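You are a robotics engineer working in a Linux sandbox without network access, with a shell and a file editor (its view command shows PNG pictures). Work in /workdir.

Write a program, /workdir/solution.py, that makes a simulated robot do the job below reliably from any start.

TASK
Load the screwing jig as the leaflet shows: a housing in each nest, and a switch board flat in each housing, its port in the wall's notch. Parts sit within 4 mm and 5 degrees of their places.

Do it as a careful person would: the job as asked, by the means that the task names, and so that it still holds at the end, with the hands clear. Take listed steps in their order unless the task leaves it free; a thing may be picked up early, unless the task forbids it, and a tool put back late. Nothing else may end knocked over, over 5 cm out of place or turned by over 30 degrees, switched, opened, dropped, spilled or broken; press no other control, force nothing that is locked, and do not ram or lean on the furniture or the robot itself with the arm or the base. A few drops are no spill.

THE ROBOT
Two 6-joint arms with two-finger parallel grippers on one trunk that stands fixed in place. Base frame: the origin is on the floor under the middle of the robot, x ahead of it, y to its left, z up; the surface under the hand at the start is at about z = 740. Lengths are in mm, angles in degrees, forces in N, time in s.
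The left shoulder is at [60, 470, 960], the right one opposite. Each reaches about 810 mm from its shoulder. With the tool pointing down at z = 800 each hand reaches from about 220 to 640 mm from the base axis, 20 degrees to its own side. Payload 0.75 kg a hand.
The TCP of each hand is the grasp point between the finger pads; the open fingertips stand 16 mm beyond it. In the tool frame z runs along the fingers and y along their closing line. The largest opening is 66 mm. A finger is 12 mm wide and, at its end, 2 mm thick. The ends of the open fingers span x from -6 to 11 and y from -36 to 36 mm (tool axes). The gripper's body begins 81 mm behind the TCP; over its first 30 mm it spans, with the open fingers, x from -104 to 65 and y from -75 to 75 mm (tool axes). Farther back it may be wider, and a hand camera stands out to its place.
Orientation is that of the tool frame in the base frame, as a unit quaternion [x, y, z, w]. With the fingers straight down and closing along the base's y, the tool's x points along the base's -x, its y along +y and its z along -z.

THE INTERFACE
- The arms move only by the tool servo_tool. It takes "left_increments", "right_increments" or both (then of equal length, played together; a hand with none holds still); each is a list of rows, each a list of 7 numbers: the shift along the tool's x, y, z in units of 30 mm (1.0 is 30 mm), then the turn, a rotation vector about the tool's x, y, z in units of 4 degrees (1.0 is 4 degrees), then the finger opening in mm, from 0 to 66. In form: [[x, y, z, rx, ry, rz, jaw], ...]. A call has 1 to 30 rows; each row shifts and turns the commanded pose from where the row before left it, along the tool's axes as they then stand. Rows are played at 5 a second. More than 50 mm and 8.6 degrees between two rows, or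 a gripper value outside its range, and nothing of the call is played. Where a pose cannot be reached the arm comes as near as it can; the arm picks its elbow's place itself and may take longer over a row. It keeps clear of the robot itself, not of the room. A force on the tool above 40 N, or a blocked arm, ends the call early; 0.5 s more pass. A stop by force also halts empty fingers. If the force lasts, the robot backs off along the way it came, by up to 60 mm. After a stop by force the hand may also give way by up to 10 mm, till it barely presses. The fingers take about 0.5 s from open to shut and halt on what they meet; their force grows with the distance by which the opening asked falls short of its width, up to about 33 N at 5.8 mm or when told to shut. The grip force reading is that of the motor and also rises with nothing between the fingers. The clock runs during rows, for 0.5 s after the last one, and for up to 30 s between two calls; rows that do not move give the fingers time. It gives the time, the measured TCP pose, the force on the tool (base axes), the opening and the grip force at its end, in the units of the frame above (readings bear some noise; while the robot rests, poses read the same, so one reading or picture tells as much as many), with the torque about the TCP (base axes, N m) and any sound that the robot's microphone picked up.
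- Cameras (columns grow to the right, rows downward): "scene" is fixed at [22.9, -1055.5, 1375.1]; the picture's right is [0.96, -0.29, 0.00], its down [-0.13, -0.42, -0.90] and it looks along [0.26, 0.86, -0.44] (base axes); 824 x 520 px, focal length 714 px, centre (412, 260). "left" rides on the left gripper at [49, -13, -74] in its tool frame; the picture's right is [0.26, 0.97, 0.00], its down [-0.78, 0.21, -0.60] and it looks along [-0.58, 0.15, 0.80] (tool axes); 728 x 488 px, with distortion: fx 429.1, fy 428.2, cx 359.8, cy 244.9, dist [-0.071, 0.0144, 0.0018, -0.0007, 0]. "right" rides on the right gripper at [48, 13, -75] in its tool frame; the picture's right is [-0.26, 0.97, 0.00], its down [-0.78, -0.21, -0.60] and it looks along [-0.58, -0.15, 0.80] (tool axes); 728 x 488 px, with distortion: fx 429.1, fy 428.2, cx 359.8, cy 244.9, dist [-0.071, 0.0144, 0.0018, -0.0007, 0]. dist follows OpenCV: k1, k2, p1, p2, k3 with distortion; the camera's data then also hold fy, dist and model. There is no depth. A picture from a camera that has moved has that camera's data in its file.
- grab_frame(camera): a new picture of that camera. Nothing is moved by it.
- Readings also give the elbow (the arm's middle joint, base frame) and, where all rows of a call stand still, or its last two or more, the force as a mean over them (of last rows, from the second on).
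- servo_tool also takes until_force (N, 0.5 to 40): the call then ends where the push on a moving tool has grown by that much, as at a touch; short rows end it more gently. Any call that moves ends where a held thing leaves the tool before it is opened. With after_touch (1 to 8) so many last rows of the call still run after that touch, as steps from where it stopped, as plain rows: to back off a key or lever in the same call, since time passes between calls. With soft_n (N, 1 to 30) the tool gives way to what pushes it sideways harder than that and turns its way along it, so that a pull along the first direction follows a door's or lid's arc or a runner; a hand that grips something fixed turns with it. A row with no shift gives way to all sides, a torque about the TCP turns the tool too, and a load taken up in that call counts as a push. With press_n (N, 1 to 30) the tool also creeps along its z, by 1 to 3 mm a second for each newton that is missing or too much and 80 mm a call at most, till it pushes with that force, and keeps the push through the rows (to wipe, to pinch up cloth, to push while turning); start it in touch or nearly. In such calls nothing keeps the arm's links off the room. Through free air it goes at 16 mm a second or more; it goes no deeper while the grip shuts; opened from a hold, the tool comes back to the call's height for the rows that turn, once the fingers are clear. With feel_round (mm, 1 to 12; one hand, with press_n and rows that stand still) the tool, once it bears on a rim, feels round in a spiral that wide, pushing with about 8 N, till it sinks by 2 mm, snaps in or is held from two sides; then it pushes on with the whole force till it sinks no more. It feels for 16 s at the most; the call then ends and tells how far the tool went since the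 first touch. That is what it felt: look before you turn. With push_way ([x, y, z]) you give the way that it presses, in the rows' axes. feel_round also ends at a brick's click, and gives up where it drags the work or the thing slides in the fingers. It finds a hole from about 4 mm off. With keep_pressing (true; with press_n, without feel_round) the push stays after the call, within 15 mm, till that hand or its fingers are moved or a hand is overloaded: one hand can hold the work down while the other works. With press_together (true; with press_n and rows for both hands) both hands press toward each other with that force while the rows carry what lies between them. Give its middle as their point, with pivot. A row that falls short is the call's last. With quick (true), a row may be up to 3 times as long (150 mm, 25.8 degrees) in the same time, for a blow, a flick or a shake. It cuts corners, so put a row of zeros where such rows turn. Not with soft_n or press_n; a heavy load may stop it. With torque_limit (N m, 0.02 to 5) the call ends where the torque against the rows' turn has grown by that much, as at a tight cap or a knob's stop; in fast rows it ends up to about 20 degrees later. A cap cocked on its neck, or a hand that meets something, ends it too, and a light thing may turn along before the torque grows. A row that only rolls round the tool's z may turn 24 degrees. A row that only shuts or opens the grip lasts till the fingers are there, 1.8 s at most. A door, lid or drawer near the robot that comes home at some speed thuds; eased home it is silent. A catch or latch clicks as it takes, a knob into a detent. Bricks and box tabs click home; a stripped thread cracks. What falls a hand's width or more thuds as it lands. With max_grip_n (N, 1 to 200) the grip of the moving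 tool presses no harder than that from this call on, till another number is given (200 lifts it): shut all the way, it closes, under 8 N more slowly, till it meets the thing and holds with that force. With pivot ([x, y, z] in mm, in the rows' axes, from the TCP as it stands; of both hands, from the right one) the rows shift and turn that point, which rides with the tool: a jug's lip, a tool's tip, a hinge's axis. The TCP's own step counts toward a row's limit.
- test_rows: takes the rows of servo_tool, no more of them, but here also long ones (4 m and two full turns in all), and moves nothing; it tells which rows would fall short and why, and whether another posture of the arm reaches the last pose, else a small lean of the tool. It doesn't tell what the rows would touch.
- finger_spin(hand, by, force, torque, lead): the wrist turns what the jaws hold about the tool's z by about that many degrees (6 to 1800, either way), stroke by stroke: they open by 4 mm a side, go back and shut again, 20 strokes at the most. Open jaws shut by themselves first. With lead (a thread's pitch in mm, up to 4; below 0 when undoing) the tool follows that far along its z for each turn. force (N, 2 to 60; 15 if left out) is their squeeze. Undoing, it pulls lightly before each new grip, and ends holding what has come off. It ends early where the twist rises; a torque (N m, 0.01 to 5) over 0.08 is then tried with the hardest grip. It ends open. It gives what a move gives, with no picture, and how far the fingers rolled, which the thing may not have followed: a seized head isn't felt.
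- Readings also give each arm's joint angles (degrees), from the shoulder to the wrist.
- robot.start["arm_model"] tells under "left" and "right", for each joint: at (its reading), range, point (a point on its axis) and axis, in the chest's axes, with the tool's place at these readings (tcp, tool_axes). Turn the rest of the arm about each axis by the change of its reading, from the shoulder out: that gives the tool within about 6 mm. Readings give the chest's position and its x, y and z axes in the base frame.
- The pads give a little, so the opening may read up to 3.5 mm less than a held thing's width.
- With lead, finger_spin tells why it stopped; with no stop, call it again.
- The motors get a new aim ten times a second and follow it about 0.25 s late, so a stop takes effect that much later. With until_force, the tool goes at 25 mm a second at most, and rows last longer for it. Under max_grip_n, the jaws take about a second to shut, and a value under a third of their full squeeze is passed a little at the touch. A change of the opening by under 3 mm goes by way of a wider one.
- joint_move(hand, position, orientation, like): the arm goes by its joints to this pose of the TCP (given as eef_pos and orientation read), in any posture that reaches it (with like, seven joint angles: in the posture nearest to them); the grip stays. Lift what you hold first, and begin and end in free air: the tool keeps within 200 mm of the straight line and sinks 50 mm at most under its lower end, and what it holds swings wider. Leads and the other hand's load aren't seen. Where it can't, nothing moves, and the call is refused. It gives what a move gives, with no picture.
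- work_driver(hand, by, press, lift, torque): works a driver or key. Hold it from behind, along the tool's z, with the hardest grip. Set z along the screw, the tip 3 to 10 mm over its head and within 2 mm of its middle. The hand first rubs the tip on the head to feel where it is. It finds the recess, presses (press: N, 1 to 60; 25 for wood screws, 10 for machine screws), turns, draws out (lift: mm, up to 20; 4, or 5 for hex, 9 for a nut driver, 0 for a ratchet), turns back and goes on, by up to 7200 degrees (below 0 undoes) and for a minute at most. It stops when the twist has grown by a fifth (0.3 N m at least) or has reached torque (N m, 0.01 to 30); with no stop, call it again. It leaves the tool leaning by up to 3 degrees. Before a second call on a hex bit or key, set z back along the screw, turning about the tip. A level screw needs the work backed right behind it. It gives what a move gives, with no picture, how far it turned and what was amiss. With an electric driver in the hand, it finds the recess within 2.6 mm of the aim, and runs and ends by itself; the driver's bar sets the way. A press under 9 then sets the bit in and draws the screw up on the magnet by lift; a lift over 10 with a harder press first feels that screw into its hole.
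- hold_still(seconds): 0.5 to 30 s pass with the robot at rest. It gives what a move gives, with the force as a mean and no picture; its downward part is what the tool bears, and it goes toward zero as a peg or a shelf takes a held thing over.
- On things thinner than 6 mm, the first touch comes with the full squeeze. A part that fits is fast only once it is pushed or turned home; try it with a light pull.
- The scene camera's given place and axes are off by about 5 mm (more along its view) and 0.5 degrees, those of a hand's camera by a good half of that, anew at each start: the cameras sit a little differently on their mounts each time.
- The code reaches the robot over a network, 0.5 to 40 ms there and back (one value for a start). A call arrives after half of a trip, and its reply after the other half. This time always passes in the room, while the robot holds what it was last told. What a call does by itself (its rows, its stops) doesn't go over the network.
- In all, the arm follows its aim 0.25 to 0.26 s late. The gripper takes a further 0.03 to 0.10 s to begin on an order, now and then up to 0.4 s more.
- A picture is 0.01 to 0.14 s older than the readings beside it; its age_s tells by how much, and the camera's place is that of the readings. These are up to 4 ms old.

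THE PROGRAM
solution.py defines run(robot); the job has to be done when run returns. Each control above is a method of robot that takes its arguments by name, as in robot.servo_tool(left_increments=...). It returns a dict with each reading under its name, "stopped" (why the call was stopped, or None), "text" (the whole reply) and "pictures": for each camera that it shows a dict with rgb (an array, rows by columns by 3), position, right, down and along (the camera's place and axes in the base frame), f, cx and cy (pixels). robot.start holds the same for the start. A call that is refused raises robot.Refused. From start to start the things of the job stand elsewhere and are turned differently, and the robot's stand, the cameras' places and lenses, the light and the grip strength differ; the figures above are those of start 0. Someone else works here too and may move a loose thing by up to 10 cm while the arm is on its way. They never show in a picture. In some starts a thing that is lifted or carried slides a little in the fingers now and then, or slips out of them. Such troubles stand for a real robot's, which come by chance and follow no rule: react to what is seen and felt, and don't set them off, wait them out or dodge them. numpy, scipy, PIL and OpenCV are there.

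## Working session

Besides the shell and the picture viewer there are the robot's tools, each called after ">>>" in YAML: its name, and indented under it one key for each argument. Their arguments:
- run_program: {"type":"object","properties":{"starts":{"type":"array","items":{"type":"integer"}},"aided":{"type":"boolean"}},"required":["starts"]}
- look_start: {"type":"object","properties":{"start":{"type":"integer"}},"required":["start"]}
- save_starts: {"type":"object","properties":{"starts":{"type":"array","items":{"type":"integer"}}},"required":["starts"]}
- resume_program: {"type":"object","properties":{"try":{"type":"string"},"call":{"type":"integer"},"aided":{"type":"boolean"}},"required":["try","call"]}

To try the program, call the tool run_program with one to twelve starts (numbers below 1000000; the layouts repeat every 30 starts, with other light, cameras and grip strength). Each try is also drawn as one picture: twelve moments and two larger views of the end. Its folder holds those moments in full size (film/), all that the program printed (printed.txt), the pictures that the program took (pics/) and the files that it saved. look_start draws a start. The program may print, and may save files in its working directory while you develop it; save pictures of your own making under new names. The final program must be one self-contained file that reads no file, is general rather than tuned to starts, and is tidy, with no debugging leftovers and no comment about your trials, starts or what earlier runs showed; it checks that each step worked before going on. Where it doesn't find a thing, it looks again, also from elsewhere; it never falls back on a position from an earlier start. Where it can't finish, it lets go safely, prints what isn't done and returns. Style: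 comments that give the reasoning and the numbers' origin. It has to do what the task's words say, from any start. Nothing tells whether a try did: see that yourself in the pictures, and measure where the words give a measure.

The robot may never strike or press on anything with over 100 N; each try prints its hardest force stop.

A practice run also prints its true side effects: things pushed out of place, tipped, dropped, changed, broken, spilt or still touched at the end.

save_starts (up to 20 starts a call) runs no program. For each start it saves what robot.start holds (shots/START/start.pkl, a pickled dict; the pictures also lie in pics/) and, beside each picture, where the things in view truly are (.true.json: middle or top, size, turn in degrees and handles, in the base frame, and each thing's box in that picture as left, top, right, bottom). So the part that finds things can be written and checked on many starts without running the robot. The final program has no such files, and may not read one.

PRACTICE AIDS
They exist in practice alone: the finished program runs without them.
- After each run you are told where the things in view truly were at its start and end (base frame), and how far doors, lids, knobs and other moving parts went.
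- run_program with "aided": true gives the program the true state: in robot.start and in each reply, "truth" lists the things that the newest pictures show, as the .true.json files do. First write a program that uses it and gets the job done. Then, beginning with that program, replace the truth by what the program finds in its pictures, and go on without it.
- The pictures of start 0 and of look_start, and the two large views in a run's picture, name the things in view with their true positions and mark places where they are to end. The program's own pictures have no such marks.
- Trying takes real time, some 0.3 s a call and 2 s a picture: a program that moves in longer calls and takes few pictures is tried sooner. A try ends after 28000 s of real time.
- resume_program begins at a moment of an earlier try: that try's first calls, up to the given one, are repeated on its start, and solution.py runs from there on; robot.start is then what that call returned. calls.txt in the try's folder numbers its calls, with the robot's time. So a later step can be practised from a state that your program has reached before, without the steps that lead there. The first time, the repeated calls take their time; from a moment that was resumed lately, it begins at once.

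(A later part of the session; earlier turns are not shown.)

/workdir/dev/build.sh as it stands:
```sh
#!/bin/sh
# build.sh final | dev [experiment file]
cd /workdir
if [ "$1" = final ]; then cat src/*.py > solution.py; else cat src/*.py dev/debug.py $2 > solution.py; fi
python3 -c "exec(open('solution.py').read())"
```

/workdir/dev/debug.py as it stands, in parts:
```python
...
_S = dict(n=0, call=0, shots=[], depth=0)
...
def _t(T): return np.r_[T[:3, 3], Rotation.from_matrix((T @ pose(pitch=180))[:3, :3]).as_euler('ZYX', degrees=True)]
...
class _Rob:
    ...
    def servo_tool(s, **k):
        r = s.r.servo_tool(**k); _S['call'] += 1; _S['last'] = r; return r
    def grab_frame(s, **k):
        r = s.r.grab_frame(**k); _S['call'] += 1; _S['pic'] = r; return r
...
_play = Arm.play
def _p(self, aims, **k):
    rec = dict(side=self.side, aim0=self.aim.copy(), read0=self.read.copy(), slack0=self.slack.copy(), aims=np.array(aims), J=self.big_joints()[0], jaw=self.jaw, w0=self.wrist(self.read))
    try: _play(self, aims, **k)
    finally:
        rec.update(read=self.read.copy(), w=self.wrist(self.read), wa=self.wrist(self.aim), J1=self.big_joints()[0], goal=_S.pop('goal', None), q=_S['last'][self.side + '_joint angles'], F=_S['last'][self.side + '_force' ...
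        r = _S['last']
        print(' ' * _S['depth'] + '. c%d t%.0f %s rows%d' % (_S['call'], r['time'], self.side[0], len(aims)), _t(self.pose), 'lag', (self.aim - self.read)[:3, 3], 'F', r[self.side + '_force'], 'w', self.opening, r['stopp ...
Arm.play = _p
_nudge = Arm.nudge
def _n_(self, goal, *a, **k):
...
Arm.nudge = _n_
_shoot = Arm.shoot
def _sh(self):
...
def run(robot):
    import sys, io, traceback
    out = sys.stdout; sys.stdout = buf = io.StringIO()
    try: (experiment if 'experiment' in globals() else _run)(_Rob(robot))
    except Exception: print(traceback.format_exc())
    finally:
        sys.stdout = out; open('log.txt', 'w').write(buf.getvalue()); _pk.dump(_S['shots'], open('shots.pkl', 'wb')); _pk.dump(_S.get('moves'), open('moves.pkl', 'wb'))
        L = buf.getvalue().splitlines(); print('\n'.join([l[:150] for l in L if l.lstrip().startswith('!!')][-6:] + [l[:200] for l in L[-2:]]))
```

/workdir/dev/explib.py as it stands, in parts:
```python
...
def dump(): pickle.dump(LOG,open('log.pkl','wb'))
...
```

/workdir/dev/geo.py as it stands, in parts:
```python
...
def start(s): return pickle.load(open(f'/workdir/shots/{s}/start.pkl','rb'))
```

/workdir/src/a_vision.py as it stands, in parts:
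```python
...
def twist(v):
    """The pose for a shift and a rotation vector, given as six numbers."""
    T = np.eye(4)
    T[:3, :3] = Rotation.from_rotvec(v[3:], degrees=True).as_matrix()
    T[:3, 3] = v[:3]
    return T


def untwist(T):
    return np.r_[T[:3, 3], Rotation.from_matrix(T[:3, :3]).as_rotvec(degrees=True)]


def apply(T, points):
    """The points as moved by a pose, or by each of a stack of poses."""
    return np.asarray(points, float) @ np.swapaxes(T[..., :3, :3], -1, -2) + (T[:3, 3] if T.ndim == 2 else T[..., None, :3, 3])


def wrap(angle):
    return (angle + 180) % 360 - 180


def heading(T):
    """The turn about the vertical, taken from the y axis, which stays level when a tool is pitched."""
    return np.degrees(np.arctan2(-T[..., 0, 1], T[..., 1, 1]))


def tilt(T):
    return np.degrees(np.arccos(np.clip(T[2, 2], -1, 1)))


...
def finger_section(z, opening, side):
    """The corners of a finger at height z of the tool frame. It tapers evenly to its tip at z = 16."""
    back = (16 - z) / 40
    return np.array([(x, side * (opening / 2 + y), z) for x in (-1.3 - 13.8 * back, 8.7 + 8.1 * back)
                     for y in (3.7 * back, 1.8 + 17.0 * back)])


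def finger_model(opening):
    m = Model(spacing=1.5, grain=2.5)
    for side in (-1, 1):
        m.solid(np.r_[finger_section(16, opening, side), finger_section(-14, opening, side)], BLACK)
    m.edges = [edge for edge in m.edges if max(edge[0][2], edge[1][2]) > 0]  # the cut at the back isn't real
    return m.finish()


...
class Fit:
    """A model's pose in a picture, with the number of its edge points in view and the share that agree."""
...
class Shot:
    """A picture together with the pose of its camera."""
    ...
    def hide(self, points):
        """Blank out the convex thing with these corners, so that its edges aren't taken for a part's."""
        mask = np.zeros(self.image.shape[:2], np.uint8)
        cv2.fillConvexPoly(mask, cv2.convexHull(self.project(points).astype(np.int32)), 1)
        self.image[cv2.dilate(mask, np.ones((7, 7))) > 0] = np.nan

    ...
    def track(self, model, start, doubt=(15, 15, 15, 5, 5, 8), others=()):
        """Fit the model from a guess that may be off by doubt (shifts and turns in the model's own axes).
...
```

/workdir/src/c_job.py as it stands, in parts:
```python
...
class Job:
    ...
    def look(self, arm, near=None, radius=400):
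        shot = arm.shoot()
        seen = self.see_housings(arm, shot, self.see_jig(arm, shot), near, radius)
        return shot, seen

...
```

```bash
cd /workdir && cat > src/b_arm.py <<'EOF'


# -------------------------------------------------------------------------------------------------------- arms

class Setback(Exception):
    """A step didn't work; the job goes on from a new look."""


STRETCH = 590.0  # of the 606 from shoulder to wrist; the rest is left for corrections
TIP = np.array([3.7, 0.0, 16.0])  # the middle between the fingertips, in the tool frame


def hand_pose(x, y, z, yaw=0.0, lean=0.0):
    """The tool's pose with its fingertips at a point: camera looking along yaw, wrist leaning back by lean."""
    return pose(x, y, z, yaw, 180 - lean) @ pose(*-TIP)


def raised(T, by):
    return pose(z=by) @ T


class Arm:
    """One arm. Its pose is the reading, corrected by the tilt and height error that its camera last showed."""

    def __init__(self, robot, side):
        self.robot, self.side = robot, side
        model = robot.start["arm_model"][side]
        shoulder, elbow, wrist = np.array(model["point"])[[1, 3, 5]]
        self.shoulder = shoulder + robot.start["chest position"]
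        self.upper, self.fore, self.hand = norm(np.diff([shoulder, elbow, wrist, model["tcp"]], axis=0), axis=1)
        self.askew, self.sunk = np.eye(3), 0.0
        self.note(robot.start)
        self.jaw = self.opening
        self.aim = self.read.copy()  # the commanded pose, in whose axes the rows of the next call are given
        if tilt(self.aim) > 176:     # a hand that all but points down has only sagged from there
            self.aim[:3, :3] = hand_pose(0, 0, 0, 90 * np.round(heading(self.aim) / 90))[:3, :3]
        self.slack = np.zeros(3)     # where the command of each big joint stands within its play, from -1 to 1
        picture = robot.start["pictures"][side]
        camera = pose(*picture["position"])
        camera[:3, :3] = Rotation.from_matrix(np.c_[picture["right"], picture["down"], picture["along"]]).as_matrix()
        self.mount = self.given_mount = inv(self.read) @ camera
        self.mount_share = 0.0
        self.calibrate(picture)

    def note(self, reply):
        self.read = pose(*reply[self.side + "_eef_pos"])
        self.read[:3, :3] = Rotation.from_quat(reply[self.side + "_orientation"]).as_matrix()
        self.opening = reply[self.side + "_gripper_width"]
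        self.borne = reply[self.side + "_force"][2]  # friction alone reads as up to 8 N

    @property
    def pose(self):
        T = raised(self.read, -self.sunk)
        T[:3, :3] = self.askew @ T[:3, :3]
        return T

    def reading_for(self, T):
        T = raised(T, self.sunk)
        T[..., :3, :3] = self.askew.T @ T[..., :3, :3]
        return T

    def level(self, T, height):
        """Correct the pose by a thing seen at T that is known to stand level at this height.

        Gives the change, to be applied to whatever else was seen in that picture.
        """
        before = self.pose
        turn = Rotation.align_vectors([(0, 0, 1)], [T[:3, 2]])[0].as_matrix()
        self.askew = turn @ self.askew
        self.sunk += (before[:3, 3] + turn @ (T[:3, 3] - before[:3, 3]))[2] - height
        return self.pose @ inv(before)

    # --- camera

    def calibrate(self, picture):
        """The camera sits a few millimetres off its given place; the fingers in its picture show where.

        A finger's bevel runs beside its outline and fits fairly well too, so several distances are tried.
        """
        shot, fingers = Shot(picture, self.given_mount), finger_model(self.opening)
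        for shift in (-9, -4.5, 0, 4.5, 9):
            fit = Fit(pose(*self.given_mount[:3, 2] * shift))
            for _ in range(2):
                fit = shot.track(fingers, fit.pose, doubt=(3, 3, 4, 0.2, 0.2, 0.2))
            if fit.share > self.mount_share:
                self.mount, self.mount_share = inv(fit.pose) @ self.given_mount, fit.share

    def shoot(self):
        picture = self.robot.grab_frame(camera=self.side)["pictures"][self.side]
        if self.mount_share < 0.9 and self.opening > 64:
            self.calibrate(picture)
        tool = self.pose
        shot = Shot(picture, tool @ self.mount)
        for side in (-1, 1):
            shot.hide(apply(tool, np.vstack([finger_section(z, self.opening, side) for z in range(16, -65, -8)])))
        return shot

    # --- reach

    def wrist(self, T):
        """The wrist's centre as seen from the shoulder, for a reading or a stack of them."""
        return T[..., :3, 3] - self.hand * T[..., :3, 2] - self.shoulder

    def bearings(self, T):
        """The waist's angle, and the hand's turn against it (the last joint, which ends at 175 degrees)."""
        wrist = self.wrist(T)
        waist = np.degrees(np.arctan2(wrist[..., 1], wrist[..., 0]))
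        return waist, wrap(heading(T) - waist)

    def strain(self, T):
        """A cost for working at these poses: zero in mid-range, infinite out of reach."""
        T = self.reading_for(T)
        stretch = norm(self.wrist(T), axis=-1)
        able = (stretch < STRETCH) & (stretch > 150) & (np.abs(self.bearings(T)[1]) < 165)
        return np.where(able, np.maximum(stretch - STRETCH + 35, 0) / 8, np.inf)

    def within_reach(self, T):
        """The reading, drawn level toward the shoulder where the arm would be fully stretched."""
        wrist = self.wrist(T)
        most = np.sqrt((STRETCH + 8) ** 2 - wrist[2] ** 2)
        return pose(*wrist[:2] * min(0, most / norm(wrist[:2]) - 1)) @ T

    def between(self, A, B, step=25.0, turn=6.0):
        """Poses on the straight way from A to B, turning the way round that the last joint allows."""
        swing = np.sum(self.bearings(B)) - np.sum(self.bearings(A))
        rest = Rotation.from_matrix(A[:3, :3].T @ (pose(yaw=-swing) @ B)[:3, :3]).as_rotvec(degrees=True)
        count = int(max(norm(B[:3, 3] - A[:3, 3]) / step, (abs(swing) + norm(rest)) / turn)) + 1
        share = np.arange(1, count + 1)[:, None] / count
        way = np.tile(np.eye(4), (count, 1, 1))
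        way[:, :3, :3] = (Rotation.from_rotvec(share * (0, 0, swing), degrees=True) * Rotation.from_matrix(A[:3, :3])
                          * Rotation.from_rotvec(share * rest, degrees=True)).as_matrix()
        way[:, :3, 3] = A[:3, 3] + share * (B[:3, 3] - A[:3, 3])
        return way

    # --- motion

    def big_joints(self, T):
        """The angles of waist, shoulder and elbow at a reading; the last two count upward."""
        x, y, z = wrist = self.wrist(T)
        far, a, b = norm(wrist), self.upper, self.fore
        above, below = np.arccos(np.clip([(a * a + far * far - b * b) / (2 * a * far),
                                          (b * b + far * far - a * a) / (2 * b * far)], -1, 1))
        return np.degrees([np.arctan2(y, x), np.arcsin(z / far) + above, -above - below])

    def command_for(self, T, slack):
        """The command that holds the tool at a reading, given where each big joint stands within its play.

        The shoulder sags in step with the reach, and friction lets each joint's command run ahead before the joint
        follows. The angles were read off by moving the arm to and fro at short, middle and long reach.
        """
        reach = norm(self.wrist(T)[:2])
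        lag = slack * (0.25, 0.2 + 0.0012 * reach, 0.3) + (0, 0.0026 * reach, 0)
        angles = self.big_joints(T)
        real, told = (pose(*self.shoulder, waist, -shoulder) @ pose(self.upper, pitch=-elbow)
                      for waist, shoulder, elbow in (angles, angles + lag))
        return told @ inv(real) @ T

    def play(self, aims, **options):
        """Command these poses, one a row. A call that is stopped is a setback."""
        for first in range(0, len(aims), 30):
            way = [self.aim, *aims[first:first + 30]]
            rows = [[*(untwist(inv(a) @ b) / (30, 30, 30, 4, 4, 4)).tolist(), float(self.jaw)]
                    for a, b in zip(way, way[1:])]
            reply = self.robot.servo_tool(**{self.side + "_increments": rows}, **options)
            self.note(reply)
            self.aim = way[-1].copy()
            if reply["stopped"]:
                self.aim, self.slack = self.read.copy(), np.array([0, -1.0, 0])
                raise Setback(f"the {self.side} arm was stopped ({reply['stopped']})")

    def move(self, *goals, step=25.0, turn=6.0, **options):
        """Go through these poses in straight lines, from where the tool is, allowing for sag and play.

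        A joint that has less than 0.15 degrees to go gets only a part of its play taken up, so that the noise of the
        readings doesn't jerk it about.
        """
        way = [self.read]
        for goal in goals:
            way += map(self.within_reach, self.between(way[-1], self.within_reach(self.reading_for(goal)), step, turn))
        now = self.command_for(self.read, self.slack)
        self.aim[:3, 3] = now[:3, 3]
        commands = []
        for A, B in zip(way, way[1:]):
            slack = np.clip(self.slack + (self.big_joints(B) - self.big_joints(A)) * 2 / 0.15, -1, 1)
            if np.abs(slack - self.slack).max() > 0.5:
                commands.append(self.command_for(A, slack))
            commands.append(self.command_for(B, slack))
            self.slack = slack
        commands = np.array(commands)
        commands[:, :3, :3] = self.aim[:3, :3] @ now[:3, :3].T @ commands[:, :3, :3]  # the wrist's own sag stays
        self.play(commands, **options)

    def settle(self, goal, level=1.2, upright=2.5, tries=5):
        """Correct until the tool is that near the goal, level and upright; gives whether it got there.

        The joints move in jerks of a millimetre or two, so it may take a few goes. A force from below, or
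        corrections that keep adding up in one direction, mean that something is in the way.
        """
        added = np.zeros(3)
        for _ in range(tries):
            self.move(goal, step=8, turn=3)
            lack = goal[:3, 3] - self.pose[:3, 3]
            if norm(lack[:2]) < level and abs(lack[2]) < upright and norm(untwist(inv(goal) @ self.pose)[3:]) < 1.2:
                return True
            added += lack
            if self.borne > 11 or norm(added) > 9:
                break
        return False

    def sway(self, shifts):
        """Swing the fingertips through these small level shifts by the wrist alone, which leaves their height be."""
        centre = self.wrist(self.aim) + self.shoulder
        turns = np.degrees(np.cross(self.aim[:3, 2], shifts) / (self.hand + TIP[2]))
        self.play([pose(*centre) @ twist(np.r_[0, 0, 0, turn]) @ pose(*-centre) @ self.aim for turn in turns])

    def grip(self, opening, **options):
        self.jaw = opening
        self.play([self.aim] * 2, **options)
EOF
python3 - <<'EOF'
s=open('/workdir/dev/debug.py').read()
a=s.index("    rec = dict(side=self.side, aim0"); b=s.index("Arm.play = _p")
s=s[:a]+'''    try: _play(self, aims, **k)
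    finally:
        r = _S['last']; g = _S.pop('goal', None)
        print(' ' * _S['depth'] + '. c%d t%.0f %s%d' % (_S['call'], r['time'], self.side[0], len(aims)), _t(self.pose), *(() if g is None else ('err', (self.pose - g)[:3, 3])), 'r%d' % norm(self.wrist(self.read)), 'F', r[self.side + '_force'], 'w', self.opening, (r['stopped'] or '')[:90], r.get('sound') or '')
'''+s[b:]
a=s.index("_nudge = Arm.nudge"); b=s.index("_shoot = Arm.shoot")
s=s[:a]+'''_move = Arm.move
def _m_(self, *g, **k):
    _S['goal'] = g[-1]; return _move(self, *g, **k)
Arm.move = _m_
'''+s[b:]
s=s.replace("; _pk.dump(_S.get('moves'), open('moves.pkl', 'wb'))","")
open('/workdir/dev/debug.py','w').write(s)
EOF
cat > dev/x2.py <<'EOF'
def experiment(robot):
    job=Job(robot); arm=job.right; rng=np.random.default_rng(1)
    job.left.move(hand_pose(300,420,1000))
    for x,y,yaw in ((260,-330,90),(330,-150,0),(360,20,90),(220,-420,170),(400,-30,0)):
        arm.move(hand_pose(x,y,900,yaw)); arm.move(hand_pose(x,y,860,yaw))
        for i in range(4):
            arm.settle(hand_pose(*(np.array([x,y,850])+rng.uniform(-1,1,3)*5),yaw),1,1.2)
        arm.move(raised(arm.pose,40))
EOF
dev/build.sh dev dev/x2.py
```

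```text
(no output)
```

>>> run_program:
  starts: [5]
  aided: true

```text
start 5: the program ran to its end; ended at 72 s after 51 calls; force stops 0; side effects: none; picture: runs/018_start5/film.png
truly, at the start (base frame, mm): open fan housing middle [423.0, -111.0, 765.0], turned -81.0 degrees; switch board middle [253.0, -429.0, 755.0], turned -90.0 degrees; open fan housing middle [412.0, 13.0, 765.0], turned -82.0 degrees; switch board middle [315.0, -429.0, 755.0], turned -90.0 degrees; open fan housing middle [424.0, 140.0, 765.0], turned -97.0 degrees; switch board middle [377.0, -429.0, 755.0], turned -90.0 degrees; middle spare rotor middle [460.0, 20.0, 780.0], turned to -0.0 degrees (shut 0.0, open 360.0); left spare rotor middle [473.0, 134.0, 780.0], turned to -0.0 degrees (shut 0.0, open 360.0); right spare rotor middle [470.0, -103.0, 780.0], turned to 0.0 degrees (shut 0.0, open 360.0); leaflet middle [634.0, -290.0, 873.0], turned -90.0 degrees
truly, at the end (base frame, mm): open fan housing middle [423.0, -111.0, 765.0], turned -81.0 degrees; switch board middle [253.0, -429.0, 755.0], turned -90.0 degrees; open fan housing middle [412.0, 13.0, 765.0], turned -82.0 degrees; switch board middle [315.0, -429.0, 755.0], turned -90.0 degrees; open fan housing middle [424.0, 140.0, 765.0], turned -97.0 degrees; switch board middle [377.0, -429.0, 755.0], turned -90.0 degrees; middle spare rotor middle [460.0, 20.0, 780.0], turned to -0.0 degrees (shut 0.0, open 360.0); right spare rotor middle [470.0, -103.0, 780.0], turned to 0.0 degrees (shut 0.0, open 360.0); left spare rotor middle [473.0, 134.0, 780.0], turned to -0.0 degrees (shut 0.0, open 360.0); leaflet middle [634.0, -290.0, 873.0], turned -90.0 degrees
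truly, parts that move: middle spare rotor turns from 0 (shut) to 360 (open) degrees: -0 at the start, -0 to -0 on the way, -0 at the end; left spare rotor turns from 0 (shut) to 360 (open) degrees: -0 at the start, -0 to -0 on the way, -0 at the end; right spare rotor turns from 0 (shut) to 360 (open) degrees: 0 at the start, 0 to 0 on the way, 0 at the end
< settle True
. c51 t72 r3 [406.9 -26.  906.2  -0.   -0.3   0.1] err [-0.2  0.3  0. ] r580 F [0.4, 0.1, -4.6] w 66.0
```

```bash
cd /workdir && grep -v '^> settle' runs/018*/log.txt | sed -E 's/^ *\. c([0-9]+) t[0-9]+ ([rl][0-9]+) \[[^]]*\] err/\2/; s/ F .*//; s/< settle /=/' | tr -s ' ' | tr '\n' ';' | sed 's/r[0-9]* \[/[/g'
```

```text
l15 [ 1.5 -1.3 -2.3] r356;[0.3 0.1 0.6] r292;[-0.7 -0.6 0. ] r271;[ 0.2 0.3 -0.8] r268;=True;[-0.7 -0.5 -1. ] r268;=True;[0.6 0. 0.8] r269;=True;[0.6 1.5 0.4] r267;[ 0. -0.4 0.6] r265;=True;[-1.2 -0.7 -2. ] r282;[-0.5 -1.8 -0.9] r448;[1.2 2.2 2.9] r439;[ 0.2 -0.1 -0.4] r434;=True;[-0.1 0.3 0.9] r429;=True;[-0.9 -0.7 -1.4] r430;[0.3 0.5 1.2] r432;=True;[-0.5 -0.5 -0.8] r432;=True;[ 0.4 -0.2 -1.9] r443;[ 0.7 1.6 -0.4] r600;[-1.1 0.4 2.3] r588;[ 1.3 -1.4 -1.8] r591;[2.6 1.4 4.3] r592;[-2.2 -2.2 -3.1] r590;[-0.5 0.9 -2. ] r592;[0.2 0.8 3.1] r591;=False;[ 1.1 0.2 -1. ] r584;[-0.4 -0.2 1. ] r583;=True;[ 0.1 -2.1 -2.1] r584;[0.1 2.2 5.3] r585;[-0.6 0.2 -0.8] r583;=True;[ 0.6 -1.5 -5.2] r590;[2. 1.2 3. ] r591;[-2. -0.3 -0.6] r589;[-1. -0.4 -1.9] r590;[0. 0.5 0.5] r591;=True;[ 0.7 -2.2 2. ] r598;[-1.6 1.8 -0.5] r224;[-1.1 -0.2 0.4] r201;[ 0.2 -0.2 -0.2] r191;=True;[-0.6 -0.1 -0.5] r192;=True;[-1.1 -0.5 -1.6] r196;[0.6 0.1 0.8] r197;=True;[ 0.5 -0.5 0.7] r197;=True;[-0.3 0.7 -1.7] r221;[ 0.3 -1.8 -0.4] r578;[0.6 1.6 3. ] r571;[ 0.3 -0.7 -0. ] r568;=True;[-0.1 -0.3 -0. ] r568;=True;[ 0.4 -0.2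 0.4] r563;=True;[-0.7 -0.6 -2.9] r573;[-0.2 -0.1 0.5] r573;=True;[-0.2 0.3 0. ] r580;
```

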